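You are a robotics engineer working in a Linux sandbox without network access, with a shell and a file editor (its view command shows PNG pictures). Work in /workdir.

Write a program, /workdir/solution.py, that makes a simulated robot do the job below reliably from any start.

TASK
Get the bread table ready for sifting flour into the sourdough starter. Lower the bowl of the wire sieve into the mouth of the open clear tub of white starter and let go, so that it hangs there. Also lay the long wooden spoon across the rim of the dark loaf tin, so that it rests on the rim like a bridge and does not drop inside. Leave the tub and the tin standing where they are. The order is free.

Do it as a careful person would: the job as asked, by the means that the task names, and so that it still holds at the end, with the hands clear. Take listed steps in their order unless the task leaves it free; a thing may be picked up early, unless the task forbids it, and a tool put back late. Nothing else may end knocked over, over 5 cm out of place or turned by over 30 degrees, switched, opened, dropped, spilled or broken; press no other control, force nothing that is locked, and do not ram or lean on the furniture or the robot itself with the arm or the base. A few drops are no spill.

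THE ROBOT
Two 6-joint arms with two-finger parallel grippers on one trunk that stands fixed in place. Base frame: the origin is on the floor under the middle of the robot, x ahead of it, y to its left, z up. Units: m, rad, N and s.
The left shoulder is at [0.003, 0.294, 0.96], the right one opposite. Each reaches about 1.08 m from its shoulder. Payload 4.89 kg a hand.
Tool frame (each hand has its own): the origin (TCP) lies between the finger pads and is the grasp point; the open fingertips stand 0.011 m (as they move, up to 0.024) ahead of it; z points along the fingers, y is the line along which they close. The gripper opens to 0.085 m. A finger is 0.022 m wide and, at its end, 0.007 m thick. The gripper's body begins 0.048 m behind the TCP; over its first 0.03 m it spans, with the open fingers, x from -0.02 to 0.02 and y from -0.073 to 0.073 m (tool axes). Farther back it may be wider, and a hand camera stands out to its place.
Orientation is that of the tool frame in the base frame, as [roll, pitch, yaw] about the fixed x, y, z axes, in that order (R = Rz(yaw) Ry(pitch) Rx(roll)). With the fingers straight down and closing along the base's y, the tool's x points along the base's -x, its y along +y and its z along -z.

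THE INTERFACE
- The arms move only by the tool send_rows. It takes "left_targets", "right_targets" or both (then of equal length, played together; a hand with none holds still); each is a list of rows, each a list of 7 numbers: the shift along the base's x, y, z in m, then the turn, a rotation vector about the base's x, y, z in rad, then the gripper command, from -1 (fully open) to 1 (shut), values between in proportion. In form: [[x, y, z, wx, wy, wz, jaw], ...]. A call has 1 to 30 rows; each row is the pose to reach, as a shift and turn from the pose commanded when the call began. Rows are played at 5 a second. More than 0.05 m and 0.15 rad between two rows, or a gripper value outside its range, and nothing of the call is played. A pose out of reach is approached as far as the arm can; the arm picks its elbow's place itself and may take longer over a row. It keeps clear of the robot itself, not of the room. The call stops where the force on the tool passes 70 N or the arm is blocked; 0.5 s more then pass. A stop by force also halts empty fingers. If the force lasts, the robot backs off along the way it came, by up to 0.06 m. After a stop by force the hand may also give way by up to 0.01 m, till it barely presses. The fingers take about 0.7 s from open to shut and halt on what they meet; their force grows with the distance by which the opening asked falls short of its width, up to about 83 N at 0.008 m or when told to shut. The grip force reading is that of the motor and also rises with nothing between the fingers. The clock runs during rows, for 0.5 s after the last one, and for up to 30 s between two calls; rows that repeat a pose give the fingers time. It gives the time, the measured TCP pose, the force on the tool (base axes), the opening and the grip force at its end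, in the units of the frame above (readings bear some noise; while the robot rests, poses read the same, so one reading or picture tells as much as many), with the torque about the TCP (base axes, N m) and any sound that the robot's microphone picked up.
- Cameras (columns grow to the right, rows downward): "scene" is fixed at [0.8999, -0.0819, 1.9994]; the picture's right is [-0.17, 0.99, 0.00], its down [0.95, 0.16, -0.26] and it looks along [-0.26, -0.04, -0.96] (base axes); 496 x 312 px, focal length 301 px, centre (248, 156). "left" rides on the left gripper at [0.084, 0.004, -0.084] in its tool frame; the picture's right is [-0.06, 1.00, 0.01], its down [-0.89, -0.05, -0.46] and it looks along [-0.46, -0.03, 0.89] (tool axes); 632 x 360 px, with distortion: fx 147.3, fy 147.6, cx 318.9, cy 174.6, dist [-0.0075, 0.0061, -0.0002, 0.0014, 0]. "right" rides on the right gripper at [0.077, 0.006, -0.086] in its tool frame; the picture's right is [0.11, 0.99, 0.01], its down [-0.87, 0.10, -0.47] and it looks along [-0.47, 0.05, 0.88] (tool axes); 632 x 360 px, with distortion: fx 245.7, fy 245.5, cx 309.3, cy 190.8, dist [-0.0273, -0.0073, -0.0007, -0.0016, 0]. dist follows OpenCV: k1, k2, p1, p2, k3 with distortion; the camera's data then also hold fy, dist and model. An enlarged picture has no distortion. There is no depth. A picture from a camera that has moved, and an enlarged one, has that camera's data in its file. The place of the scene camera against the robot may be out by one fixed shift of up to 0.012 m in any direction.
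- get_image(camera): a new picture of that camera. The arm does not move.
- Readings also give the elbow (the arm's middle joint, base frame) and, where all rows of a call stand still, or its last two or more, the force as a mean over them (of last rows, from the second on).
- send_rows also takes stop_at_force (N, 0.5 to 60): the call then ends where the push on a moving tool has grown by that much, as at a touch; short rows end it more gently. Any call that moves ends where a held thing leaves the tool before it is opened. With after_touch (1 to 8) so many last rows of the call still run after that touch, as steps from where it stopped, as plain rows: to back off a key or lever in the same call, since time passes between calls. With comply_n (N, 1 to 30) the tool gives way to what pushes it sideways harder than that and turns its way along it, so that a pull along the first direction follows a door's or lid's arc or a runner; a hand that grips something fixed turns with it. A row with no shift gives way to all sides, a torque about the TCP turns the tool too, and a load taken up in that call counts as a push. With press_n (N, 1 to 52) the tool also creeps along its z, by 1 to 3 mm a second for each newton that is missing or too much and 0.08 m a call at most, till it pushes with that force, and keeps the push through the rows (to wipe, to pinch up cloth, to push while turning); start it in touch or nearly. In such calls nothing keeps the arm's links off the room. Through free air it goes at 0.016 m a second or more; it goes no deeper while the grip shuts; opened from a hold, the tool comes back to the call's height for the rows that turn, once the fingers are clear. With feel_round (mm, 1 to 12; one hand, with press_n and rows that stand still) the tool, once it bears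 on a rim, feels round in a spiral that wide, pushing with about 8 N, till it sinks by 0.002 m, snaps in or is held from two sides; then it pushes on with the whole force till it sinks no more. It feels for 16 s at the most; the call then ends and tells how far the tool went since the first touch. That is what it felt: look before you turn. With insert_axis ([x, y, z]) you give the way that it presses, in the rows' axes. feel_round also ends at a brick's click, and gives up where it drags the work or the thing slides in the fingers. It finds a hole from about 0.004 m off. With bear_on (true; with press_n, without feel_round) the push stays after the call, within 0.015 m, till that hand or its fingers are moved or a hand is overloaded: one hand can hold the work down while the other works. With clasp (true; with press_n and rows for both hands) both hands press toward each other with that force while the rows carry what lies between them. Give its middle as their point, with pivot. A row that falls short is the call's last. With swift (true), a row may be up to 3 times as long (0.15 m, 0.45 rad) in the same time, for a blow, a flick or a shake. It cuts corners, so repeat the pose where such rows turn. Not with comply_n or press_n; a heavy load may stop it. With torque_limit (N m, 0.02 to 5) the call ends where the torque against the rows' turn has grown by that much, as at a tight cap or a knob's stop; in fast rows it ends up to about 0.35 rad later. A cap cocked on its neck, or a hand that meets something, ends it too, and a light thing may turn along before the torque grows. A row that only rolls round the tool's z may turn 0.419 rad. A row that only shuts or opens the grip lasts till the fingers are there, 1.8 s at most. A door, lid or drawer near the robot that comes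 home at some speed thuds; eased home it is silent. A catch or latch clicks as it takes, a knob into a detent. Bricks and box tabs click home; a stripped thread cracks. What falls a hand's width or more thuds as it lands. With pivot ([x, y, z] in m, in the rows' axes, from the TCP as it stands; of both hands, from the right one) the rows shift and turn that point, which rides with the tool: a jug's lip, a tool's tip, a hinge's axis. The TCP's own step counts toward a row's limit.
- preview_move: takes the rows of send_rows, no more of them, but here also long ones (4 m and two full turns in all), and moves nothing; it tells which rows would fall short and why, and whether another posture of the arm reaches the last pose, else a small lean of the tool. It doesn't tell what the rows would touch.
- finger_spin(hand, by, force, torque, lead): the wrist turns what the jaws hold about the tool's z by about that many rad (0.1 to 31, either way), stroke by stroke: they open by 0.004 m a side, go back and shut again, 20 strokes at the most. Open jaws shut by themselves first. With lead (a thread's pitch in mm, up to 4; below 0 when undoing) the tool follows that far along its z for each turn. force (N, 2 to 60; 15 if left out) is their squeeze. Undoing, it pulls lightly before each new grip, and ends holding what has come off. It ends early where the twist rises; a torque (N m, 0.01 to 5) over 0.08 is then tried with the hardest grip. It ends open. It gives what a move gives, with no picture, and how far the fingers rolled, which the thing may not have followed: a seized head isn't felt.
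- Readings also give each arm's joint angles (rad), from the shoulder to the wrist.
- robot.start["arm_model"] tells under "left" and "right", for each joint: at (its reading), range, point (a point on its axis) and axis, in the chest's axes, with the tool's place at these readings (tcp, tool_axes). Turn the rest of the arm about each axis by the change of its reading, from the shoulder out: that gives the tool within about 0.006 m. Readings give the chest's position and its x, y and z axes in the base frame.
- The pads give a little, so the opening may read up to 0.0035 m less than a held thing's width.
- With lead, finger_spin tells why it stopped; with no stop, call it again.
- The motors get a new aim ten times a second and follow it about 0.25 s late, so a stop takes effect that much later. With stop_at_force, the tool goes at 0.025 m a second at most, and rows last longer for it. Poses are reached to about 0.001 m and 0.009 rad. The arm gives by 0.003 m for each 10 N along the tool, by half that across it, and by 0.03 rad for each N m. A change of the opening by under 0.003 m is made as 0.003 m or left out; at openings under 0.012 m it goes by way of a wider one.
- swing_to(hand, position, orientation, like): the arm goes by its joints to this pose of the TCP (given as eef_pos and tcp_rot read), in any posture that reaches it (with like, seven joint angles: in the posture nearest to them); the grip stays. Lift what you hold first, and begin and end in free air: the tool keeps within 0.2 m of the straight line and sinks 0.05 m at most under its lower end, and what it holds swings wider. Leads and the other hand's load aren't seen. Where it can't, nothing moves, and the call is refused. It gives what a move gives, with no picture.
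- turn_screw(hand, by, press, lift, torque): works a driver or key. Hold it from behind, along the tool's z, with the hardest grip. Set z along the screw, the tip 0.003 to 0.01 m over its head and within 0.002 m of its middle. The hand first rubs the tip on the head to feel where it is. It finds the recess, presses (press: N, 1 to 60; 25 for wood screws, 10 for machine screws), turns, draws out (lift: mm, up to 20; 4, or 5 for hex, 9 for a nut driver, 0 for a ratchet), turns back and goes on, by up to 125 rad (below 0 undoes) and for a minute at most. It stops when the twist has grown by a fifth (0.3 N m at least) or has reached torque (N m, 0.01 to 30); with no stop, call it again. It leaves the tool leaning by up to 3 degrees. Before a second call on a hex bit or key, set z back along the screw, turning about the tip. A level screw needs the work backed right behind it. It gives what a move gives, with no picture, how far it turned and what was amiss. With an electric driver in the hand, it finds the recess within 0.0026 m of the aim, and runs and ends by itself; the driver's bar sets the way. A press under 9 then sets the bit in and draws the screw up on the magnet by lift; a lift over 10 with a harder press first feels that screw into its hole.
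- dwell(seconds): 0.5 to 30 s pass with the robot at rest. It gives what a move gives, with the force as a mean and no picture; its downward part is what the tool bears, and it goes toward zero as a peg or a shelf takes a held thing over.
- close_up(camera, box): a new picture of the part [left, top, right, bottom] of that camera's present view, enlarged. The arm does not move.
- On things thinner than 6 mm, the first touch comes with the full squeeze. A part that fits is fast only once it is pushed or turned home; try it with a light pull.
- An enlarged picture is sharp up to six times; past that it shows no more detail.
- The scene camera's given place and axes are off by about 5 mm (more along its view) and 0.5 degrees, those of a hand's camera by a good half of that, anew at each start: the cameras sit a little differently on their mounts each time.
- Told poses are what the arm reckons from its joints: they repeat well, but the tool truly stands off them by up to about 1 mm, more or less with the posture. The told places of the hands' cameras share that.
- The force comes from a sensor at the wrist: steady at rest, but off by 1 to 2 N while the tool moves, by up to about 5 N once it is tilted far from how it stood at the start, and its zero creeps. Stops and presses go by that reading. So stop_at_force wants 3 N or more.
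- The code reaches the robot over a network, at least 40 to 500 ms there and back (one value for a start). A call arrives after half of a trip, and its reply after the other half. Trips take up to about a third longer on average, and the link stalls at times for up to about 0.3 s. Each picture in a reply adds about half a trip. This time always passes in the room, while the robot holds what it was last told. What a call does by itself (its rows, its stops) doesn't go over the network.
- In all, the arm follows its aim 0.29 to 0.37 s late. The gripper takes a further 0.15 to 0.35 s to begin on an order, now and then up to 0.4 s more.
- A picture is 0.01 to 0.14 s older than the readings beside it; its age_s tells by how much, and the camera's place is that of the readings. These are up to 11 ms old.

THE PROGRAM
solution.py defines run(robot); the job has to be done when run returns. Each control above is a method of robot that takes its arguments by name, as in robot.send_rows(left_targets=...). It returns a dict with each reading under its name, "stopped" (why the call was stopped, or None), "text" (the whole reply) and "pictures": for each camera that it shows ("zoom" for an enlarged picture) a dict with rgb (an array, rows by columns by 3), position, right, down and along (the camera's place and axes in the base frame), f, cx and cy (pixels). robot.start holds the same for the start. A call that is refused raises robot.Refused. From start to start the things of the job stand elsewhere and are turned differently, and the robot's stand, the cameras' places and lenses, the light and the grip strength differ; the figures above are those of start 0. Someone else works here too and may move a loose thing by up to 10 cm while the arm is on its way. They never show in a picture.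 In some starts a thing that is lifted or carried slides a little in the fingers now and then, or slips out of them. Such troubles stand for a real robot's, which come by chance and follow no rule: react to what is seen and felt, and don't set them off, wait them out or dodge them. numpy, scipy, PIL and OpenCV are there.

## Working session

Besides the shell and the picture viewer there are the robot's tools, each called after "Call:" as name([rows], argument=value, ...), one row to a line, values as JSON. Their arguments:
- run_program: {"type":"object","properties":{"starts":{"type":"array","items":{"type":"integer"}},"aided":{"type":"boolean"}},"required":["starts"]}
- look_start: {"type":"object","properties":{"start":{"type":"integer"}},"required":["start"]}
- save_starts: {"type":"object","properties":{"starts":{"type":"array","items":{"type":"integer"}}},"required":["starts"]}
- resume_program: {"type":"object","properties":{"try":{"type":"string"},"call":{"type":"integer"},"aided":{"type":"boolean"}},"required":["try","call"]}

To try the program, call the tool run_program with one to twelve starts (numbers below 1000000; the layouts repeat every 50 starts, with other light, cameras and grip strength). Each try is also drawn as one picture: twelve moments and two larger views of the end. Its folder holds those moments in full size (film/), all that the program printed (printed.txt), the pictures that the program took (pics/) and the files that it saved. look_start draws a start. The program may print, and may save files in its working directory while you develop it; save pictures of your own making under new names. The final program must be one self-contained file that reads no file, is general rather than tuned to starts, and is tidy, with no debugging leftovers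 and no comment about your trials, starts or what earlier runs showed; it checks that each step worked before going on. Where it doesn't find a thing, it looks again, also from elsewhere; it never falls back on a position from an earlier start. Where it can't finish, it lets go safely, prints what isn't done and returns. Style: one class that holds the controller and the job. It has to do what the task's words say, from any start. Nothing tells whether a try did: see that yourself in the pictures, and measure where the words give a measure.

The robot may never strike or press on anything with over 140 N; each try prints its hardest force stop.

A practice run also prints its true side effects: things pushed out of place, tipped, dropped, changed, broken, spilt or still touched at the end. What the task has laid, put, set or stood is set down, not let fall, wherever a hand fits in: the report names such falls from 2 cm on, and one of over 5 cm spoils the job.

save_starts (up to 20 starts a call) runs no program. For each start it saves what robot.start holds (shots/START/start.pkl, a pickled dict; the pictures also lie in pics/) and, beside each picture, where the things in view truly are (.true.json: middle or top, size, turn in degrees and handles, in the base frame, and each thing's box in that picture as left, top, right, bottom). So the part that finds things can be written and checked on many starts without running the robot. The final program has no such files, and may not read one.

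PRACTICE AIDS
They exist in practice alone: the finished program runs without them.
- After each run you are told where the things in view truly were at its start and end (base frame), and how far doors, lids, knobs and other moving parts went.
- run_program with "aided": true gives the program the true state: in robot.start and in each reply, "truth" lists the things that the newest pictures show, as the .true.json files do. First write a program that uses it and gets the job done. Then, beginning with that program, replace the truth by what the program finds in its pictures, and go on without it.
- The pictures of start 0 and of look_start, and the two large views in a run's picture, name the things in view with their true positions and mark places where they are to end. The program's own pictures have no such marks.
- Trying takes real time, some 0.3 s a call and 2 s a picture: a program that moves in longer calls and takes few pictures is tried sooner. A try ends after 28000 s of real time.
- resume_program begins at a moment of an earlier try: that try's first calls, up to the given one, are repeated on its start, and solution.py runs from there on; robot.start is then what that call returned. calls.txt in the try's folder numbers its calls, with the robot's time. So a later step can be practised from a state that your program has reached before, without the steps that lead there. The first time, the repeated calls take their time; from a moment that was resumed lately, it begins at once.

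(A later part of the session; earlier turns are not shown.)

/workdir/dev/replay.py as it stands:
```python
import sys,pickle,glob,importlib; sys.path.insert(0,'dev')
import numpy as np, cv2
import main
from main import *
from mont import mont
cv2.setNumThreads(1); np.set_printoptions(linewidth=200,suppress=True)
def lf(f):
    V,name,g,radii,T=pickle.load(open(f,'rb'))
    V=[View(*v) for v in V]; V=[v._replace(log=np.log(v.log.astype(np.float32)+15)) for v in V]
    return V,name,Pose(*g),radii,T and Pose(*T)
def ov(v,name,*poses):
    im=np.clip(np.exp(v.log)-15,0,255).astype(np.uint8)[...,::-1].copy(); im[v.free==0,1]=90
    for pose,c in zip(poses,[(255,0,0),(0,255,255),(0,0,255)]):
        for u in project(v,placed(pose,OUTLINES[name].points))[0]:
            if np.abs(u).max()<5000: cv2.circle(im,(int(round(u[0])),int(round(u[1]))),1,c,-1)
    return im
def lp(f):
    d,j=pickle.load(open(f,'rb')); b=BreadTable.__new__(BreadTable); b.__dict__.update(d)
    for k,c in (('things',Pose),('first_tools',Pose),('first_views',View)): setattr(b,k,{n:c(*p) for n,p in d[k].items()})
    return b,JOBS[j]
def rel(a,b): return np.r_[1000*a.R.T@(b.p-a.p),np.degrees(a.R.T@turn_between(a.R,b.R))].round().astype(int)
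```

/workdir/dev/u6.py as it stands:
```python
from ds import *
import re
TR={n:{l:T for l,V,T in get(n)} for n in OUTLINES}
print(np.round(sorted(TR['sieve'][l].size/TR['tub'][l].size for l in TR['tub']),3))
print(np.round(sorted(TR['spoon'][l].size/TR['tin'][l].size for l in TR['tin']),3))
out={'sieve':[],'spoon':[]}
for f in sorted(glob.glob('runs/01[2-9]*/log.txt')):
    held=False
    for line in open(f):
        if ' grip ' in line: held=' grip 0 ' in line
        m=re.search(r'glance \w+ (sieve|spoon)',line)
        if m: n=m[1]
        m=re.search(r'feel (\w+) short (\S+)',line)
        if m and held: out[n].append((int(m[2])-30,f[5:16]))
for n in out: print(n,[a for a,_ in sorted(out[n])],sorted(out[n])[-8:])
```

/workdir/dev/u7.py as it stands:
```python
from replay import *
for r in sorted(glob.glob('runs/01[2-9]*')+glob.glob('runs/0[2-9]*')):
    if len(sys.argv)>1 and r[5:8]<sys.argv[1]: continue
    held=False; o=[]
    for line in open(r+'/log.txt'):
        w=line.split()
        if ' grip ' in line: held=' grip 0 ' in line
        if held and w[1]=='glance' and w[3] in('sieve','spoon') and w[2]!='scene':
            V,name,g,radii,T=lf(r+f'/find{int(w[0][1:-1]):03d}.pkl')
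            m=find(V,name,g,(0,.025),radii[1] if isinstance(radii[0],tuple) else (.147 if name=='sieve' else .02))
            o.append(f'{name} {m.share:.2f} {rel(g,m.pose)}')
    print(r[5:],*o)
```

Call:
run_program(starts=[134,150,156,157,158,159,160,161,162,163,164,165], aided=true)

```text
start 134: the program ran to its end; ended at 169 s after 104 calls; force stops 0; side effects: none; picture: runs/022_start134/film.png
truly, at the start (base frame, m): sieve middle [0.588, -0.091, 0.961], turned -137.0 degrees; starter tub middle [0.66, -0.366, 1.015], turned 107.0 degrees; wooden spoon middle [0.48, 0.127, 0.921], turned 51.0 degrees; loaf tin middle [0.842, -0.085, 0.952], turned -137.0 degrees
truly, at the end (base frame, m): sieve middle [0.593, -0.386, 1.093], turned -164.0 degrees; starter tub middle [0.66, -0.366, 1.015], turned 107.0 degrees; wooden spoon middle [0.848, -0.09, 0.999], turned 133.0 degrees; loaf tin middle [0.842, -0.085, 0.952], turned -137.0 degrees
truly, parts that move: can opener crank turns from 0 (shut) to 360 (open) degrees: 0 at the start, 0 to 0 on the way, 0 at the end; can opener post slides from 0 (shut) to 211 (open) mm: -0 at the start, -0 to -0 on the way, -0 at the end
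Done: the sieve hanging in the starter tub. | Done: the spoon lying across the loaf tin. | END calls 104 clock 168.6 cpu 9 |

start 150: the program ran to its end; ended at 184 s after 101 calls; force stops 0; side effects: none; picture: runs/022_start150/film.png
truly, at the start (base frame, m): sieve middle [0.663, 0.066, 0.937], turned 45.0 degrees; starter tub middle [0.68, -0.305, 0.989], turned -17.0 degrees; wooden spoon middle [0.44, 0.116, 0.896], turned -154.0 degrees; loaf tin middle [0.882, -0.012, 0.923], turned 45.0 degrees
truly, at the end (base frame, m): sieve middle [0.743, -0.324, 1.065], turned -17.0 degrees; starter tub middle [0.68, -0.304, 0.989], turned -17.0 degrees; wooden spoon middle [0.88, -0.011, 0.965], turned 135.0 degrees; loaf tin middle [0.882, -0.012, 0.923], turned 45.0 degrees
truly, parts that move: can opener crank turns from 0 (shut) to 360 (open) degrees: 0 at the start, 0 to 0 on the way, 0 at the end; can opener post slides from 0 (shut) to 207 (open) mm: -0 at the start, -0 to -0 on the way, -0 at the end
Done: the sieve hanging in the starter tub. | Done: the spoon lying across the loaf tin. | END calls 101 clock 182.3 cpu 12 |

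start 156: the program ran to its end; ended at 138 s after 87 calls; force stops 0; side effects: none; picture: runs/022_start156/film.png
truly, at the start (base frame, m): sieve middle [0.637, 0.002, 0.854], turned 176.0 degrees; starter tub middle [0.5, -0.209, 0.902], turned -168.0 degrees; wooden spoon middle [0.744, 0.204, 0.818], turned 177.0 degrees; loaf tin middle [0.796, -0.161, 0.843], turned 176.0 degrees
truly, at the end (base frame, m): sieve middle [0.485, -0.15, 0.972], turned 102.0 degrees; starter tub middle [0.5, -0.209, 0.902], turned -168.0 degrees; wooden spoon middle [0.797, -0.161, 0.881], turned 85.0 degrees; loaf tin middle [0.796, -0.161, 0.843], turned 176.0 degrees; can opener crank middle [0.373, -0.476, 0.939], turned to 0.0 degrees (shut 0.0, open 360.0)
truly, parts that move: can opener crank turns from 0 (shut) to 360 (open) degrees: 0 at the start, 0 to 0 on the way, 0 at the end; can opener post slides from 0 (shut) to 189 (open) mm: -0 at the start, -0 to -0 on the way, -0 at the end
Done: the sieve hanging in the starter tub. | Done: the spoon lying across the loaf tin. | END calls 87 clock 137.0 cpu 8 |

start 157: the program ran to its end; ended at 160 s after 88 calls; force stops 0; side effects: none; picture: runs/022_start157/film.png
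truly, at the start (base frame, m): sieve middle [0.48, -0.069, 0.948], turned -141.0 degrees; starter tub middle [0.578, -0.343, 1.002], turned 130.0 degrees; wooden spoon middle [0.402, 0.064, 0.907], turned 43.0 degrees; loaf tin middle [0.82, -0.046, 0.935], turned 41.0 degrees
truly, at the end (base frame, m): sieve middle [0.525, -0.389, 1.08], turned -139.0 degrees; starter tub middle [0.578, -0.343, 1.002], turned 130.0 degrees; wooden spoon middle [0.819, -0.044, 0.979], turned 130.0 degrees; loaf tin middle [0.82, -0.046, 0.935], turned 41.0 degrees
truly, parts that move: can opener crank turns from 0 (shut) to 360 (open) degrees: 0 at the start, 0 to 0 on the way, 0 at the end; can opener post slides from 0 (shut) to 211 (open) mm: -0 at the start, -0 to -0 on the way, -0 at the end
Done: the sieve hanging in the starter tub. | Done: the spoon lying across the loaf tin. | END calls 88 clock 158.4 cpu 11 |

start 158: the program ran to its end; ended at 156 s after 89 calls; force stops 0; side effects: none; picture: runs/022_start158/film.png
truly, at the start (base frame, m): sieve middle [0.552, -0.01, 0.968], turned -134.0 degrees; starter tub middle [0.615, -0.239, 1.022], turned -132.0 degrees; wooden spoon middle [0.485, 0.214, 0.927], turned 24.0 degrees; loaf tin middle [0.808, 0.007, 0.954], turned -134.0 degrees
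truly, at the end (base frame, m): sieve middle [0.562, -0.193, 1.101], turned 138.0 degrees; starter tub middle [0.615, -0.239, 1.022], turned -132.0 degrees; wooden spoon middle [0.81, 0.005, 0.996], turned -45.0 degrees; loaf tin middle [0.808, 0.007, 0.954], turned -134.0 degrees
truly, parts that move: can opener crank turns from 0 (shut) to 360 (open) degrees: 0 at the start, 0 to 0 on the way, 0 at the end
Done: the sieve hanging in the starter tub. | Done: the spoon lying across the loaf tin. | END calls 89 clock 155.2 cpu 10 |

start 159: the program ran to its end; ended at 128 s after 86 calls; force stops 0; side effects: none; picture: runs/022_start159/film.png
truly, at the start (base frame, m): sieve middle [0.491, 0.088, 0.947], turned -129.0 degrees; starter tub middle [0.628, -0.129, 1.0], turned 120.0 degrees; wooden spoon middle [0.377, 0.189, 0.907], turned -131.0 degrees; loaf tin middle [0.74, 0.13, 0.935], turned -129.0 degrees
truly, at the end (base frame, m): sieve middle [0.569, -0.163, 1.078], turned -150.0 degrees; starter tub middle [0.628, -0.129, 1.0], turned 120.0 degrees; wooden spoon middle [0.739, 0.134, 0.978], turned 141.0 degrees; loaf tin middle [0.74, 0.13, 0.935], turned -129.0 degrees
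truly, parts that move: can opener post slides from 0 (shut) to 209 (open) mm: -0 at the start, -0 to -0 on the way, -0 at the end
Done: the sieve hanging in the starter tub. | Done: the spoon lying across the loaf tin. | END calls 86 clock 128.3 cpu 18 |

start 160: the program ran to its end; ended at 127 s after 85 calls; force stops 0; side effects: none; picture: runs/022_start160/film.png
truly, at the start (base frame, m): sieve middle [0.537, 0.069, 0.923], turned -131.0 degrees; starter tub middle [0.708, -0.214, 0.975], turned 164.0 degrees; wooden spoon middle [0.418, 0.182, 0.884], turned -132.0 degrees; loaf tin middle [0.782, 0.099, 0.911], turned -131.0 degrees
truly, at the end (base frame, m): sieve middle [0.642, -0.197, 1.051], turned 164.0 degrees; starter tub middle [0.708, -0.214, 0.975], turned 164.0 degrees; wooden spoon middle [0.779, 0.1, 0.953], turned 139.0 degrees; loaf tin middle [0.782, 0.099, 0.911], turned -131.0 degrees
truly, parts that move: can opener crank turns from 0 (shut) to 360 (open) degrees: 0 at the start, 0 to 0 on the way, 0 at the end; can opener post slides from 0 (shut) to 205 (open) mm: -0 at the start, -0 to -0 on the way, -0 at the end
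Done: the sieve hanging in the starter tub. | Done: the spoon lying across the loaf tin. | END calls 85 clock 127.1 cpu 7 |

start 161: the program ran to its end; ended at 155 s after 86 calls; force stops 0; side effects: none; picture: runs/022_start161/film.png
truly, at the start (base frame, m): sieve middle [0.586, -0.007, 0.963], turned -139.0 degrees; starter tub middle [0.658, -0.242, 1.017], turned 136.0 degrees; wooden spoon middle [0.462, 0.131, 0.922], turned 23.0 degrees; loaf tin middle [0.861, -0.044, 0.949], turned 46.0 degrees
truly, at the end (base frame, m): sieve middle [0.609, -0.292, 1.096], turned -134.0 degrees; starter tub middle [0.658, -0.242, 1.017], turned 136.0 degrees; wooden spoon middle [0.859, -0.043, 0.99], turned 135.0 degrees; loaf tin middle [0.861, -0.044, 0.949], turned 46.0 degrees
truly, parts that move: can opener crank turns from 0 (shut) to 360 (open) degrees: 0 at the start, 0 to 0 on the way, 0 at the end; can opener post slides from 0 (shut) to 213 (open) mm: -0 at the start, -0 to -0 on the way, -0 at the end
Done: the sieve hanging in the starter tub. | Done: the spoon lying across the loaf tin. | END calls 86 clock 154.1 cpu 10 |

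start 162: the program ran to its end; ended at 125 s after 86 calls; force stops 0; side effects: none; picture: runs/022_start162/film.png
truly, at the start (base frame, m): sieve middle [0.591, 0.006, 0.85], turned -133.0 degrees; starter tub middle [0.677, -0.238, 0.898], turned 135.0 degrees; wooden spoon middle [0.481, 0.144, 0.813], turned 55.0 degrees; loaf tin middle [0.818, 0.026, 0.84], turned -133.0 degrees
truly, at the end (base frame, m): sieve middle [0.633, -0.281, 0.967], turned -135.0 degrees; starter tub middle [0.677, -0.238, 0.898], turned 135.0 degrees; wooden spoon middle [0.817, 0.029, 0.882], turned 136.0 degrees; loaf tin middle [0.818, 0.026, 0.84], turned -133.0 degrees
truly, parts that move: can opener crank turns from 0 (shut) to 360 (open) degrees: 0 at the start, 0 to 0 on the way, 0 at the end; can opener post slides from 0 (shut) to 189 (open) mm: -0 at the start, -0 to -0 on the way, -0 at the end
Done: the sieve hanging in the starter tub. | Done: the spoon lying across the loaf tin. | END calls 86 clock 125.0 cpu 7 |

start 163: the program ran to its end; ended at 172 s after 107 calls; force stops 0; side effects: none; picture: runs/022_start163/film.png
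truly, at the start (base frame, m): sieve middle [0.61, -0.085, 0.847], turned -137.0 degrees; starter tub middle [0.697, -0.285, 0.894], turned 54.0 degrees; wooden spoon middle [0.416, 0.019, 0.812], turned 34.0 degrees; loaf tin middle [0.833, -0.081, 0.837], turned -137.0 degrees
truly, at the end (base frame, m): sieve middle [0.745, -0.32, 0.962], turned -36.0 degrees; starter tub middle [0.697, -0.285, 0.894], turned 54.0 degrees; wooden spoon middle [0.834, -0.081, 0.877], turned 132.0 degrees; loaf tin middle [0.833, -0.081, 0.837], turned -137.0 degrees
truly, parts that move: can opener crank turns from 0 (shut) to 360 (open) degrees: 0 at the start, 0 to 0 on the way, 0 at the end; can opener post slides from 0 (shut) to 185 (open) mm: -0 at the start, -0 to -0 on the way, -0 at the end
Done: the sieve hanging in the starter tub. | Done: the spoon lying across the loaf tin. | END calls 107 clock 171.3 cpu 11 |

start 164: the program ran to its end; ended at 161 s after 91 calls; force stops 0; side effects: none; picture: runs/022_start164/film.png
truly, at the start (base frame, m): sieve middle [0.618, -0.114, 0.843], turned -140.0 degrees; starter tub middle [0.662, -0.362, 0.89], turned -48.0 degrees; wooden spoon middle [0.411, 0.031, 0.808], turned 36.0 degrees; loaf tin middle [0.839, -0.12, 0.834], turned -140.0 degrees; can opener crank middle [0.752, -0.621, 0.925], turned to 0.0 degrees (shut 0.0, open 360.0); sugar pourer middle [0.674, 0.145, 0.859], turned 87.0 degrees
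truly, at the end (base frame, m): sieve middle [0.621, -0.318, 0.958], turned 132.0 degrees; starter tub middle [0.662, -0.362, 0.89], turned -48.0 degrees; wooden spoon middle [0.841, -0.123, 0.875], turned -51.0 degrees; loaf tin middle [0.839, -0.12, 0.834], turned -140.0 degrees
truly, parts that move: can opener crank turns from 0 (shut) to 360 (open) degrees: 0 at the start, 0 to 0 on the way, 0 at the end; can opener post slides from 0 (shut) to 184 (open) mm: -0 at the start, -0 to -0 on the way, -0 at the end
Done: the sieve hanging in the starter tub. | Done: the spoon lying across the loaf tin. | END calls 91 clock 160.2 cpu 9 |

start 165: the program ran to its end; ended at 180 s after 87 calls; force stops 0; side effects: none; picture: runs/022_start165/film.png
truly, at the start (base frame, m): sieve middle [0.507, -0.044, 0.974], turned -141.0 degrees; starter tub middle [0.647, -0.348, 1.028], turned -34.0 degrees; wooden spoon middle [0.476, 0.153, 0.933], turned 27.0 degrees; loaf tin middle [0.764, -0.054, 0.959], turned -141.0 degrees
truly, at the end (base frame, m): sieve middle [0.59, -0.31, 1.107], turned 146.0 degrees; starter tub middle [0.647, -0.348, 1.028], turned -34.0 degrees; wooden spoon middle [0.764, -0.056, 1.001], turned -51.0 degrees; loaf tin middle [0.763, -0.053, 0.959], turned -141.0 degrees
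truly, parts that move: can opener crank turns from 0 (shut) to 360 (open) degrees: 0 at the start, 0 to 0 on the way, 0 at the end; can opener post slides from 0 (shut) to 213 (open) mm: -0 at the start, -0 to -0 on the way, -0 at the end
Done: the sieve hanging in the starter tub. | Done: the spoon lying across the loaf tin. | END calls 87 clock 178.6 cpu 9 |
```

```bash
cd /workdir && export OMP_NUM_THREADS=1 && python dev/stats.py 022 2>&1 | tail -40; python dev/u7.py 022 2>&1 | tail -30; python dev/u6.py 022 2>&1 | tail -30
```

```text
sieve glance hand held 24 med 0.97 low [(0.86, '022:150/43'), (0.89, '022:159/30'), (0.9, '022:164/30')] maxxy 8 022:162/34 z -6.0 23.0
sieve glance hand pick 28 med 0.98 low [(0.19, '022:163/27'), (0.8, '022:150/26'), (0.86, '022:150/40')] maxxy 81 022:163/27 z -8.0 5.0
sieve glance scene post 12 med 0.97 low [(0.9, '022:156/86'), (0.9, '022:160/84'), (0.94, '022:165/86')] maxxy 16 022:160/84 z 4.0 27.0
sieve measure hand pick 3 med 0.97 low [(0.94, '022:150/33'), (0.97, '022:163/39'), (0.99, '022:163/35')] maxxy 6 022:163/35 z 0.0 2.0
sieve measure hand post 12 med 0.94 low [(0.83, '022:159/46'), (0.88, '022:160/46'), (0.9, '022:161/44')] maxxy 7 022:163/65 z 4.0 16.0
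sieve measure hand pre 12 med 0.98 low [(0.89, '022:156/19'), (0.91, '022:159/19'), (0.96, '022:150/19')] maxxy 5 022:163/19 z -8.0 4.0
spoon glance hand held 24 med 1.0 low [(1.0, '022:134/87'), (1.0, '022:134/91'), (1.0, '022:150/83')] maxxy 6 022:164/76 z -6.0 6.0
spoon glance hand pick 26 med 1.0 low [(0.56, '022:134/67'), (0.97, '022:162/66'), (0.99, '022:160/65')] maxxy 49 022:134/67 z -6.0 9.0
spoon glance scene post 12 med 0.94 low [(0.83, '022:134/104'), (0.83, '022:163/107'), (0.88, '022:156/87')] maxxy 21 022:150/101 z -10.0 10.0
spoon measure hand pick 1 med 0.94 low [(0.94, '022:134/75')] maxxy 7 022:134/75 z 11.0 11.0
spoon measure hand post 12 med 0.96 low [(0.81, '022:161/83'), (0.82, '022:163/104'), (0.85, '022:157/84')] maxxy 8 022:161/83 z -6.0 5.0
spoon measure hand pre 12 med 0.99 low [(0.98, '022:134/58'), (0.98, '022:150/71'), (0.98, '022:159/57')] maxxy 4 022:150/71 z -4.0 6.0
tin glance hand held 12 med 0.89 low [(0.83, '022:156/73'), (0.84, '022:150/88'), (0.85, '022:134/92')] maxxy 4 022:161/74 z -3.0 7.0
tin measure hand pre 12 med 1.0 low [(1.0, '022:134/52'), (1.0, '022:150/65'), (1.0, '022:156/50')] maxxy 4 022:161/50 z -4.0 7.0
tub glance hand held 12 med 0.9 low [(0.83, '022:156/34'), (0.83, '022:164/36'), (0.87, '022:150/48')] maxxy 6 022:161/34 z -6.0 6.0
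tub measure hand pre 12 med 0.95 low [(0.89, '022:160/15'), (0.94, '022:159/15'), (0.94, '022:161/15')] maxxy 6 022:160/15 z -5.0 5.0
[]
022_start134 sieve 0.91 [0 0 0 0 0 0] sieve 0.95 [-1  0  0  0  0  0] spoon 1.00 [1 1 0 0 0 0] spoon 1.00 [-1  0  0  0  0  0]
022_start150 sieve 0.86 [4 1 0 0 0 0] sieve 0.98 [-3  0  0  0  0  0] spoon 1.00 [1 3 0 0 1 0] spoon 1.00 [-1  0  0  0  0  0]
022_start156 sieve 0.97 [ 0  3  1 -1  1  0] sieve 1.00 [ 0 -1 -1  1 -1  0] spoon 1.00 [ 0 -1  0  0  0  0] spoon 1.00 [1 0 0 0 1 0]
022_start157 sieve 1.00 [ 0 -2  0  1  0  0] sieve 0.99 [-1 -1  0  0  0  0] spoon 1.00 [0 0 0 0 0 0] spoon 1.00 [-1  0  0  0  0  0]
022_start158 sieve 0.95 [ 0  1  0 -1  0  0] sieve 1.00 [-1  0  0  0  0  0] spoon 1.00 [ 0 -1  0  0  0  0] spoon 1.00 [-1  0 -1  0 -2  0]
022_start159 sieve 0.89 [ 1 -1 -1  1  0  0] sieve 0.92 [-2 -1  0  0  0  0] spoon 1.00 [0 2 0 0 0 0] spoon 1.00 [-1  0  0  0  0  0]
022_start160 sieve 0.97 [ 0  0  0 -1  0  1] sieve 0.97 [-1  2 -2 -1 -1 -1] spoon 1.00 [0 3 0 0 0 0] spoon 1.00 [0 0 0 0 0 0]
022_start161 sieve 0.96 [ 1  5  1 -1  0  0] sieve 0.97 [-2  2 -1 -1 -1  0] spoon 1.00 [0 0 0 0 0 0] spoon 1.00 [0 0 0 0 0 0]
022_start162 sieve 1.00 [ 0 -1 -1  1  0  0] sieve 1.00 [-1  1  0  0  0  0] spoon 1.00 [ 0 -1  0  0  0  0] spoon 1.00 [0 0 0 0 0 0]
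022_start163 sieve 1.00 [ 0 -1  1  0  0  0] sieve 1.00 [-2  0 -2  0 -1  0] spoon 1.00 [ 0 -1  0  0  0 -1] spoon 1.00 [ 0  0  0 -1  0  0]
022_start164 sieve 0.90 [ 0 -1  1  1  0 -1] sieve 0.93 [ 0  0 -1  0 -1  0] spoon 1.00 [-1 -1  0  0 -1  1] spoon 1.00 [-1 -1  0  0 -1  0]
022_start165 sieve 0.98 [ 0  0  2 -1  1  0] sieve 0.98 [-1  0 -1  0 -1  0] spoon 1.00 [0 1 0 0 0 0] spoon 1.00 [ 0 -1 -1  0 -2  0]
[0.998 0.999 0.999 0.999 0.999 0.999 1.    1.    1.    1.    1.    1.    1.    1.001 1.001 1.001 1.001 1.001 1.001 1.001 1.001 1.001 1.001 1.001 1.001 1.001 1.001 1.001 1.001 1.001 1.001 1.001 1.001
 1.001 1.001 1.001 1.001 1.001 1.001 1.001 1.001 1.002 1.002 1.002 1.002 1.002 1.002 1.002 1.002 1.002 1.002 1.003 1.003 1.003 1.003 1.003 1.003 1.003 1.004 1.004 1.004 1.004]
[0.998 0.998 0.998 0.998 0.998 0.998 0.998 0.999 0.999 0.999 0.999 0.999 0.999 0.999 0.999 1.    1.    1.    1.    1.    1.    1.    1.    1.    1.    1.    1.    1.    1.    1.    1.    1.001 1.001
 1.001 1.001 1.001 1.001 1.001 1.001 1.001 1.001 1.001 1.001 1.001 1.002 1.002 1.002 1.002 1.002 1.003 1.003 1.003 1.003 1.003 1.003 1.004 1.004 1.004 1.004 1.004 1.004]
sieve [-8, -7, -5, -5, -4, -4, -4, -4, -4, -3, -3, -3, -3, -3, -3, -3, -2, -2, -2, -2, -2, -2, -2, -2, -2, -2, -2, -2, -2, -2, -2, -2, -1, -1, -1, -1, -1, -1, -1, -1, -1, -1, -1, 0, 0, 0, 0, 0, 0, 0, 0, 0, 0, 0, 3, 5, 8, 8, 11, 11, 11, 11, 15, 18, 31] [(8, '012_start52'), (11, '012_start53'), (11, '016_start76'), (11, '016_start78'), (11, '018_start11'), (15, '013_start64'), (18, '012_start58'), (31, '012_start58')]
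spoon [-5, -5, -5, -5, -5, -5, -4, -4, -4, -4, -4, -4, -4, -4, -4, -3, -3, -3, -3, -3, -3, -3, -3, -3, -3, -3, -3, -3, -2, -2, -2, -2, -2, -2, -2, -2, -2, -2, -2, -2, -2, -2, -2, -2, -1, -1, -1, -1, -1, -1, -1, -1, 0, 0, 0, 0, 0, 0, 1, 1, 1, 2, 2, 2, 3, 4, 4, 6, 17, 17, 27, 28, 29, 30, 30, 31, 31, 31, 31, 32, 33, 33, 33] [(31, '013_start67'), (31, '013_start67'), (31, '013_start67'), (31, '013_start67'), (32, '012_start51'), (33, '012_start51'), (33, '013_start67'), (33, '013_start67')]
```

```bash
cd /workdir && sed -n 1,470p dev/main.py
```

```text
"""Hangs the sieve in the starter tub and lays the wooden spoon across the loaf tin.

Things are found by their outlines: roughly by the scene camera, then closely from two places by
a hand camera. Each way is first tried on the arm's model, and things are set down by touch.
"""
from collections import Counter, namedtuple
from contextlib import suppress
from itertools import combinations, product
from operator import itemgetter

import cv2
import numpy as np
from scipy import fft, ndimage
from scipy.spatial.transform import Rotation

Pose = namedtuple("Pose", "p R size", defaults=[1.0])  # place, axes, factor on the nominal size
View = namedtuple("View", "matrix eye f log free")  # pinhole picture; free marks usable pixels
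Outline = namedtuple("Outline", "points normals half colour")  # one entry for each point
Match = namedtuple("Match", "pose share")  # share: how much of the visible outline was seen
Job = namedtuple("Job", "words thing holder hands sides grips opening widths belly seats")

UP = np.array([0.0, 0.0, 1.0])
WORK_MIDDLE, WORK_RADIUS = (0.62, 0.0), 0.5  # the area in front of the robot that is searched
CRUISE = (0.27, 0.21, 0.155)  # heights over the table at which a hand and its load may cross it
HOVER = 0.08  # height over a grasp from which the hand goes straight down
FULLY_OPEN, SHUT = 0.085, 0.002  # openings of the fingers
SEEN = 0.62  # share of an outline from which a thing counts as seen
ATTEMPTS = 6

# Balls (x, y, z, radius) in the tool frame that cover fingers, body, camera and wrist.
HAND_BALLS = np.array(
    [(0, side * y, z, radius) for side in (-1, 1)
     for y, z, radius in ((0.025, 0.012, 0.008), (0.032, -0.02, 0.015), (0.045, -0.06, 0.025))]
    + [(0, 0, -0.1, 0.045), (0.085, 0, -0.095, 0.035), (0, 0, -0.18, 0.06)])


# ---------------------------------------------------------------- geometry

def unit(v):
    return v / np.linalg.norm(v, axis=-1, keepdims=True)


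def turn(vector):
    return cv2.Rodrigues(np.asarray(vector, float))[0]


def turn_between(start, end):
    return Rotation.from_matrix(end @ start.T).as_rotvec()


def level(yaw):
    return turn(yaw * UP)


def yaw_of(pose):
    return np.arctan2(pose.R[1, 0], pose.R[0, 0])


def placed(pose, points):
    """Base-frame places of points that are given in a thing's own frame."""
    return pose.p + pose.size * np.asarray(points, float) @ pose.R.T


def shifted(pose, shift):
    return pose._replace(p=pose.p + shift)


def raised(pose, height):
    return shifted(pose, height * UP)


def compose(outer, inner):
    return Pose(outer.p + outer.R @ inner.p, outer.R @ inner.R, inner.size)


def inverse(pose):
    return Pose(-pose.R.T @ pose.p, pose.R.T)


def distance(a, b):
    return np.linalg.norm(a.p - b.p)


def angle_between(a, b):
    return np.linalg.norm(turn_between(a.R, b.R))


def unrolled(pose):
    """The pose, turned about its x axis until its y axis lies level."""
    return pose._replace(R=level(yaw_of(pose)) @ turn([0, -np.arcsin(pose.R[2, 0]), 0]))


def downward(yaw, lean=0.0):
    """Tool axes with the fingers down, leaning toward yaw; the camera is on the side away from it."""
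    return level(yaw) @ turn([0, np.pi - lean, 0])


def placed_balls(pose, balls):
    return np.c_[placed(pose, balls[:, :3]), balls[:, 3]]


def path(start, goal, pace=0.035, long_way=False):
    """Poses along a straight line; long_way takes the turn about the vertical the other way round."""
    _, _, z, w = Rotation.from_matrix(goal.R @ start.R.T).as_quat()
    spin = np.angle((w + 1j * z) ** 2)
    tilt = turn_between(start.R, level(-spin) @ goal.R)
    if long_way and abs(spin) > 0.1:
        spin -= np.copysign(2 * np.pi, spin)
    steps = 1 + int(max(distance(start, goal) / pace, (abs(spin) + np.linalg.norm(tilt)) / 0.13))
    return [Pose(start.p + t * (goal.p - start.p), level(t * spin) @ turn(t * tilt) @ start.R)
            for t in np.arange(1, steps + 1) / steps]


# ---------------------------------------------------------------- the things and the jobs

def oval(half_x, half_y, z=0.0, x=0.0, power=2.0, span=np.pi):
    """Anticlockwise superellipse; a high power makes it a rounded square."""
    angle = np.linspace(-span, span, 241)
    c, s = np.cos(angle), np.sin(angle)
    radius = (np.abs(c) ** power + np.abs(s) ** power) ** (-1 / power)
    return np.c_[x + half_x * radius * c, half_y * radius * s, np.full(len(c), z)]


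def oblong(half_x, half_y, corner, z=0.0, x=0.0):
    """Anticlockwise rectangle with round corners."""
    angle = np.radians(np.arange(5, 366, 10))
    arc = np.c_[np.cos(angle), np.sin(angle), 0 * angle]
    return [x, 0, z] + corner * arc + np.sign(arc) * [half_x - corner, half_y - corner, 0]


def mirrored(side):
    """A line on one side of the x axis, continued back along the other."""
    return np.array([(x, y, 0.0) for x, y in side] + [(x, -y, 0.0) for x, y in side[::-1]])


def outline(*strokes):
    """Samples strokes (line, half width, colour) evenly. A stroke without width is an edge."""
    columns = []
    for line, half, colour in strokes:
        run = np.r_[0, np.cumsum(np.linalg.norm(np.diff(line, axis=0), axis=1))]
        marks = np.linspace(0, run[-1], int(run[-1] / 0.005) + 1)
        knots = np.column_stack([np.interp(marks, run, axis) for axis in np.transpose(line)])
        normals = unit(np.cross(np.diff(knots, axis=0), UP))
        columns.append(((knots[1:] + knots[:-1]) / 2, normals, [half] * len(normals), [colour] * len(normals)))
    return Outline(*map(np.concatenate, zip(*columns)))


# Each turns log R, G and B into a tone in which that colour is light. Only shiny wire may be
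# lighter or darker than what lies behind it.
TONES = {
    "wire": lambda r, g, b: (r + g + b) / 3,
    "white": lambda r, g, b: 2 * r,
    "clear": lambda r, g, b: 2.6 * b - 1.6 * r,
    "beech": lambda r, g, b: -np.abs(2 * r - 1.3 * g - 0.7 * b - 1),
    "slate": lambda r, g, b: 1.7 * b - 1.2 * r - 0.6 * g,
    "table": lambda r, g, b: 2 * g - b,
}

# Origins: the middle of the sieve's ring, of the tub's and tin's rim, and of the spoon.
# x points to the sieve's handle, a tab of the tub, the spoon's head, and along the tin.
OUTLINES = {
    "sieve": outline(
        (oval(0.0905, 0.0905), 0.0022, "wire"),
        (mirrored([(0.095, 0.0185), (0.1235, 0.0092), (0.232, 0.0128), (0.2405, 0.009), (0.244, 0.003)]),
         0.0017, "wire"),
        (mirrored([(-0.094, 0.016), (-0.1085, 0.0135), (-0.1135, 0.007)]), 0.0017, "wire")),
    "tub": outline(
        (oval(0.079, 0.079, z=-0.11, power=6), 0, "white"),
        (oval(0.094, 0.094, power=6), 0, "clear"),
        (oblong(0.0075, 0.046, 0.001, z=-0.031, x=0.1), 0, "clear"),
        (oblong(0.0075, 0.046, 0.001, z=-0.031, x=-0.1), 0, "clear")),
    "spoon": outline(
        ([(-0.139, 0, 0), (0.062, 0, 0)], 0.0054, "beech"),
        (oval(0.0415, 0.0243, x=0.108, z=0.004, span=2.85), 0, "beech"),
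        (oval(-0.007, -0.0056, x=-0.14, span=1.7), 0, "beech")),
    "tin": outline((oblong(0.1235, 0.064, 0.016, z=-0.003), 0, "slate")),
}

# How each thing may lie, the usual way first: its origin's height over the table, its roll and pitch.
HEIGHTS = {"sieve": (0.082, 0.18, 0.01), "tub": (0.2,), "spoon": (0.007, 0.065), "tin": (0.069,)}
TILTS = {"sieve": ((0, 0), (0, 0.3), (0, -0.3), (0.3, 0), (-0.3, 0)), "tub": ((0, 0),),
         "spoon": ((0, 0), (0, 0.25), (0, -0.25)), "tin": ((0, 0),)}

# hands, sides: the choices of hand and of its yaw on the handle, the better one first.
# grips: where the handle may be taken, as (x, cost); far from the weight, a thing sags in the fingers.
# opening: of the fingers round the handle; widths: between which they stop on it.
# belly: how far the thing reaches below its origin.
# seats: where it may rest on the holder, as (shift along the holder's x, yaw, cost).
JOBS = (
    Job("the sieve hanging in the starter tub", "sieve", "tub", hands=("right", "left"), sides=(0, np.pi),
        grips=((0.118, 0), (0.14, 2), (0.175, 5), (0.205, 8)), opening=0.054, widths=(0.015, 0.036), belly=0.088,
        seats=[(0, quarter * np.pi / 2, 0) for quarter in range(4)]),
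    Job("the spoon lying across the loaf tin", "spoon", "tin", hands=("left", "right"), sides=(np.pi, 0),
        grips=((0.02, 0), (0.042, 0.5), (-0.01, 0.8), (-0.04, 1.5)), opening=0.043, widths=(0.005, 0.018), belly=0.007,
        seats=[(shift, side * np.pi / 2 + skew, 60 * abs(shift) + 4 * abs(skew)) for shift, side, skew
               in product((0, -0.02, 0.02, -0.04, 0.04), (-1, 1), (0, -0.22, 0.22, -0.44, 0.44))]),
)


# ---------------------------------------------------------------- vision

def make_view(picture):
    rgb, f = picture["rgb"], picture["f"]
    lens = np.array([[f, 0, picture["cx"] - 0.5], [0, picture.get("fy", f), picture["cy"] - 0.5], [0, 0, 1]])
    free = np.ones(rgb.shape[:2], np.uint8)
    if picture.get("dist") is not None:
        rgb, free = (cv2.undistort(image, lens, np.asarray(picture["dist"], float)) for image in (rgb, free))
    axes, eye = np.array([picture[key] for key in ("right", "down", "along")]), np.array(picture["position"])
    free = cv2.erode(free, np.ones((5, 5), np.uint8), borderValue=0)
    return View(lens @ np.c_[axes, -axes @ eye], eye, f, np.log(rgb.astype(np.float32) + 15), free)


def project(view, points):
    """Pixels and depths of base-frame points."""
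    ray = points @ view.matrix[:, :3].T + view.matrix[:, 3]
    depth = np.maximum(ray[..., 2], 1e-3)
    return ray[..., :2] / depth[..., None], depth


def sample(image, pixels):
    return ndimage.map_coordinates(image, [pixels[..., 1], pixels[..., 0]], order=1, mode="nearest")


def flatten(view, image, corner, cell, count):
    """An image of the view, laid on a level grid indexed [x, y] that begins at corner."""
    grid = np.array([[0, cell, corner[0]], [cell, 0, corner[1]], [0, 0, corner[2]], [0, 0, 1]])
    return cv2.warpPerspective(image, view.matrix @ grid, (count, count), borderMode=cv2.BORDER_REPLICATE,
                               flags=cv2.WARP_INVERSE_MAP | cv2.INTER_LINEAR)


def blur(image, sigma):
    return cv2.GaussianBlur(image, (0, 0), sigma)


def tone(view, colour):
    return TONES[colour](*cv2.split(view.log))


def table_height(views):
    """The level on which the views, pair by pair, agree best about the edges that they show."""
    tones = [blur(tone(view, "table"), 0.8) for view in views]

    def agreement(z):
        grid = ([WORK_MIDDLE[0] - 0.55, WORK_MIDDLE[1] - 0.55, z], 0.005, 220)
        maps = [(np.array(np.gradient(blur(flatten(view, image, *grid), 1.5))), flatten(view, view.free, *grid))
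                for view, image in zip(views, tones)]
        total = 0.0
        for (a, a_seen), (b, b_seen) in combinations(maps, 2):
            a, b = a * (a_seen & b_seen), b * (a_seen & b_seen)
            total += (a * b).sum() / (np.linalg.norm(a) * np.linalg.norm(b) + 1e-9)
        return total

    return max(np.arange(0.65, 1.05, 0.005), key=agreement)


def edge_field(views, colour, corner, cell, count):
    """Directions of the edges on a level grid, as complex numbers of size 0 to 1."""
    total, cover = np.zeros((count, count), np.complex64), np.zeros((count, count), np.float32)
    fine = cell / 3
    for view in views:
        pixels = fine * view.f / abs(view.eye[2] - corner[2])
        flat = flatten(view, blur(tone(view, colour), max(0.5, pixels / 2)), corner, fine, 3 * count)
        gx, gy = np.gradient(flat, np.float32(fine))
        if colour == "wire":  # squared, so that opposite directions count alike
            real, imag = blur(gx * gx - gy * gy, 2.4), blur(2 * gx * gy, 2.4)
            strength = blur(gx * gx + gy * gy, 2.4) + 30 ** 2
        else:
            real, imag = blur(gx, 2.4), blur(gy, 2.4)
            strength = np.hypot(real, imag) + 12
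        seen = flatten(view, view.free, corner, cell, count)
        total += seen * ((real + 1j * imag) / strength)[::3, ::3]
        cover += seen
    return total / np.maximum(cover, 1)


def search(views, shape, guess, radius, sizes, swing=np.pi, cell=0.003, keep=1):
    """Slides and turns the outline about the guess; gives the best distinct places."""
    extent = max(sizes) * np.linalg.norm(shape.points[:, :2], axis=1).max()
    count = fft.next_fast_len(int(2 * (radius + extent) / cell) + 4)
    corner = guess.p - [count // 2 * cell, count // 2 * cell, 0]
    heights = np.round((placed(guess, shape.points) - guess.p)[:, 2] / 0.012) * 0.012
    layers = [((heights == z) & (shape.colour == colour),
               fft.fft2(edge_field(views, colour, corner + z * UP, cell, count)))
              for z, colour in sorted(set(zip(heights, shape.colour)))]
    wire = shape.colour == "wire"
    bar = (shape.half > 0) & ~wire
    trials = [Pose(np.zeros(3), level(yaw) @ guess.R, size) for size in sizes
              for yaw in np.linspace(-swing, swing, 2 * int(swing * extent / (3 * cell)) + 1)]
    best, which = np.full((count, count), -1.0), np.zeros((count, count), int)
    for index, trial in enumerate(trials):
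        cells = np.round(placed(trial, shape.points)[:, :2] / cell).astype(int)
        normals = shape.normals @ trial.R.T
        inward = (-normals[:, 0] - 1j * normals[:, 1]) ** np.where(wire, 2, 1)
        across = np.round(normals[:, :2] * (bar * shape.half)[:, None] / cell).astype(int)
        spectrum = 0
        for chosen, field in layers:
            stamp = np.zeros((count, count), np.complex64)
            stamp[tuple((cells + across)[chosen].T)] = inward[chosen]
            stamp[tuple((cells - across)[chosen & bar].T)] = -inward[chosen & bar]
            spectrum = spectrum + field * np.conj(fft.fft2(stamp))
        score = fft.ifft2(spectrum).real / (len(cells) + bar.sum())
        which[score > best] = index
        best = np.maximum(best, score)
    places = corner + cell * np.dstack([*np.indices(best.shape), np.zeros(best.shape)])
    best[np.linalg.norm(places - guess.p, axis=2) > radius] = -1
    found = []
    for _ in range(keep):
        peak = np.unravel_index(best.argmax(), best.shape)
        found.append(Match(trials[which[peak]]._replace(p=places[peak]), best[peak]))
        best[np.linalg.norm(places - places[peak], axis=2) < 0.05] = -1
    return found


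def image_normals(view, shape, pose):
    """Pixels of the outline, its normals in the picture, and pixels per metre."""
    pixels, depth = project(view, placed(pose, shape.points))
    along = unit(project(view, placed(pose, shape.points + 1e-3 * np.cross(UP, shape.normals)))[0] - pixels + 1e-9)
    normals = along[:, ::-1] * [1, -1]
    outward = project(view, placed(pose, shape.points + 1e-3 * shape.normals))[0] - pixels
    return pixels, normals * np.sign((normals * outward).sum(1))[:, None], view.f / depth


def trace(view, images, shape, pose, window):
    """Seeks each point of the outline along its normal: offsets (m), strengths, visibility."""
    pixels, normals, scale = image_normals(view, shape, pose)
    step, wire = 0.0004, "wire" in images
    offsets = step * np.arange(-int((2.5 * window + 0.008) / step), int((2.5 * window + 0.008) / step) + 1)
    across = normals * scale[:, None]
    lines = pixels[:, None] + offsets[:, None] * across[:, None]
    strips = np.array([lines + t * (across[:, ::-1] * [1, -1])[:, None] for t in np.linspace(-0.002, 0.002, 5)])
    profile = np.zeros(lines.shape[:2])
    for colour, image in images.items():
        profile[shape.colour == colour] = sample(image, strips[:, shape.colour == colour]).mean(axis=0)
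    drop = -ndimage.gaussian_filter1d(profile, 1.2 if wire else 2.0, axis=1, order=1) / step
    half = np.round(shape.half * pose.size / step).astype(int)[:, None]
    outer, inner = (np.take_along_axis(drop, np.clip(np.arange(len(offsets)) + side, 0, len(offsets) - 1), 1)
                    for side in (half, -half))
    if wire:
        response = np.sqrt(np.abs(outer * inner)) / 50
    else:
        response = np.maximum(np.where(half > 0, np.minimum(outer, -inner), outer), 0) / 25
    response = response / (1 + response)
    peak = (response ** 2 * np.exp(-0.5 * (offsets / window) ** 2)).argmax(1)
    return offsets[peak], response[np.arange(len(peak)), peak], sample(view.free, pixels) > 0


def fit(views, shape, guess, freedom, windows=(0.008, 0.006, 0.004, 0.003, 0.002, 0.002), slack=0.001):
    """Draws the outline onto the edges in all views.

    freedom tells how far the pose may leave the guess: shifts along and turns about the thing's
    own axes, then its size. Each view may also be out of place by about slack.
    """
    def pose_at(x, index=None):
        offset = 0 if index is None else x[7 + 3 * index:10 + 3 * index]
        return Pose(guess.p + guess.R @ x[:3] + offset, guess.R @ turn(x[3:6]), guess.size * (1 + x[6]))

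    tones = [{colour: blur(tone(view, colour), max(0.5, 0.0004 * view.f / np.linalg.norm(view.eye - guess.p)))
              for colour in set(shape.colour)} for view in views]
    prior = 1 / np.maximum(np.r_[freedom, [slack] * 3 * len(views)], 1e-6) ** 2
    x = np.zeros(len(prior))
    for window in windows:
        rows, gaps, weights, visible = [], [], [], []
        for index, (view, images) in enumerate(zip(views, tones)):
            pixels, normals, scale = image_normals(view, shape, pose_at(x, index))
            gap, strength, seen = trace(view, images, shape, pose_at(x, index), window)
            moved = [project(view, placed(pose_at(x + dx, index), shape.points))[0] for dx in 1e-5 * np.eye(len(x))]
            rows.append((((np.array(moved) - pixels) * normals).sum(2) / scale / 1e-5).T)
            gaps.append(gap)
            weights.append(strength * seen)
            visible.append(seen)
        rows, gaps, weights, visible = map(np.concatenate, (rows, gaps, weights, visible))
        change = np.zeros(len(x))
        for spread in (window, window / 2, window / 3, window / 3):
            pull = weights ** 2 / (1 + ((gaps - rows @ change) / spread) ** 2) ** 2 / 0.002 ** 2
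            change = np.linalg.solve((rows.T * pull) @ rows + np.diag(prior), rows.T @ (pull * gaps) - prior * x)
        x += change
    hit = (np.abs(gaps - rows @ change) < 0.0012) & (weights > 0.4)
    return Match(pose_at(x), hit.sum() / max(visible.sum(), 12))


def triangulate(views, points):
    """Where the rays from each view through its point meet."""
    rays = [unit(point - view.eye) for view, point in zip(views, points)]
    planes = [np.eye(3) - np.outer(ray, ray) for ray in rays]
    return np.linalg.solve(sum(planes), sum(plane @ view.eye for plane, view in zip(planes, views)))


def rough_poses(views, shape, guess, radius):
    """The best places within the radius. Two views that agree also tell the thing's height and size."""
    if not radius:
        return [guess]
    if len(views) == 1:
        return [search(views, shape, guess, radius, [guess.size], swing=0.2)[0].pose]
    sizes = guess.size * np.linspace(0.84, 1.16, 9)
    matches = [search([view], shape, guess, radius, sizes, swing=0.25)[0] for view in views]
    first, eye = matches[0].pose, views[0].eye
    place = triangulate(views, [match.pose.p for match in matches])
    return [Pose(place, first.R, first.size * np.linalg.norm(place - eye) / np.linalg.norm(first.p - eye)),
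            max(matches, key=itemgetter(1)).pose]


def find(views, name, guess, radii, pinch=None):
    """Seeks a thing near the guess, and otherwise tilted or farther off while the match is poor.

    A held thing can only slide through and tip about the fingers, at pinch along its x axis.
    """
    origin = np.array([pinch or 0, 0, 0])
    shape = OUTLINES[name]._replace(points=OUTLINES[name].points - origin)
    guess = guess._replace(p=placed(guess, origin))
    leeway = 0.15 if len(TILTS[name]) > 1 else 0
    freedom = [0.02, 0.02, 0.02 if pinch is None else 0.001, leeway, leeway, 0.1, 0.05 if len(views) > 1 else 0]
    best = Match(guess, 0.0)
    tilts = TILTS[name] if len(views) > 1 or pinch is not None else TILTS[name][:1]
    for tilt, radius in product(tilts, radii):
        for start in rough_poses(views, shape, guess._replace(R=guess.R @ turn([*tilt, 0])), radius):
            match = fit(views, shape, start, freedom)
            if match.share > best.share + 0.04 and 0.78 < match.pose.size < 1.25:
                best = match
        if best.share > 0.86:
            break
    pose = best.pose._replace(p=placed(best.pose, -origin))
    return Match(unrolled(pose) if name == "spoon" else pose, best.share)  # its handle is round


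def paint(mask, view, points, value):
    """Fills the pixels that the convex hull of the points covers."""
    cv2.fillConvexPoly(mask, cv2.convexHull(project(view, points)[0].astype(np.int32)), value)


def hide_gripper(view, tool, width):
    """Marks the pixels that the hand's own fingers and body cover."""
    finger = [(0.012, width / 2 - 0.007, 0.024), (0.012, width / 2 + 0.013, 0.024),
              (0.02, width / 2 - 0.007, -0.06), (0.02, 0.08, -0.06), (0.02, width / 2 + 0.035, -0.02)]
    parts = [[(sx * x, side * y, z) for x, y, z in finger for sx in (-1, 1)] for side in (-1, 1)]
    parts.append([(x, y, z) for x in (-0.03, 0.03) for y in (-0.05, 0.05) for z in (-0.06, -0.075)])
    for part in parts:
        paint(view.free, view, placed(tool, part), 0)


def clutter_mask(view, things, table):
    """Pixels (0 to 1) where something unknown stands on the table; the flat red lid doesn't count."""
    r, g, b = cv2.split(blur(view.log, 1))
    hues = np.dstack([3 * (r - g), g - b, g / 2])
    known, among, top = np.zeros((3, *r.shape), np.uint8)
    outlines = [placed(pose, OUTLINES[name].points) for name, pose in things.items()]
    paint(among, view, np.vstack(outlines), 1)
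    for points in outlines:
        paint(known, view, np.r_[points, points * [1, 1, 0] + table * UP], 1)
    unlike = np.linalg.norm(hues - np.median(hues[among > known], axis=0), axis=2)
    patches = ndimage.label(ndimage.binary_erosion((unlike < 0.35) > known, iterations=3))[0]
    wood = patches == np.bincount(patches[patches > 0], minlength=1).argmax()
    cv2.fillConvexPoly(top, cv2.convexHull(cv2.findNonZero(wood.astype(np.uint8))), 1)
    red, crust = r + b - 2 * g > 0.35, r - b > 0.45
    lid = ndimage.binary_dilation(ndimage.binary_erosion(red, iterations=13), iterations=30, mask=red)
    harmless = ndimage.binary_dilation(known | lid, iterations=4)
    return blur((((top | crust) > harmless) & (unlike > 0.22)).astype(np.float32), 3)


# ---------------------------------------------------------------- the arms' model

def forward(arm, joints):
    """The tool's pose, and for each joint a point on its axis and that axis."""
    link, points, axes = Pose(arm["chest"], np.eye(3)), [], []
    for point, axis, angle in zip(arm["point"], arm["axis"], joints - arm["at"]):
        points.append(link.p + link.R @ point)
        axes.append(link.R @ axis)
        bend = turn(angle * axis)
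        link = compose(link, Pose(point - bend @ point, bend))
    return compose(link, Pose(arm["tcp"], arm["tool_axes"].T)), np.array(points), np.array(axes)
```

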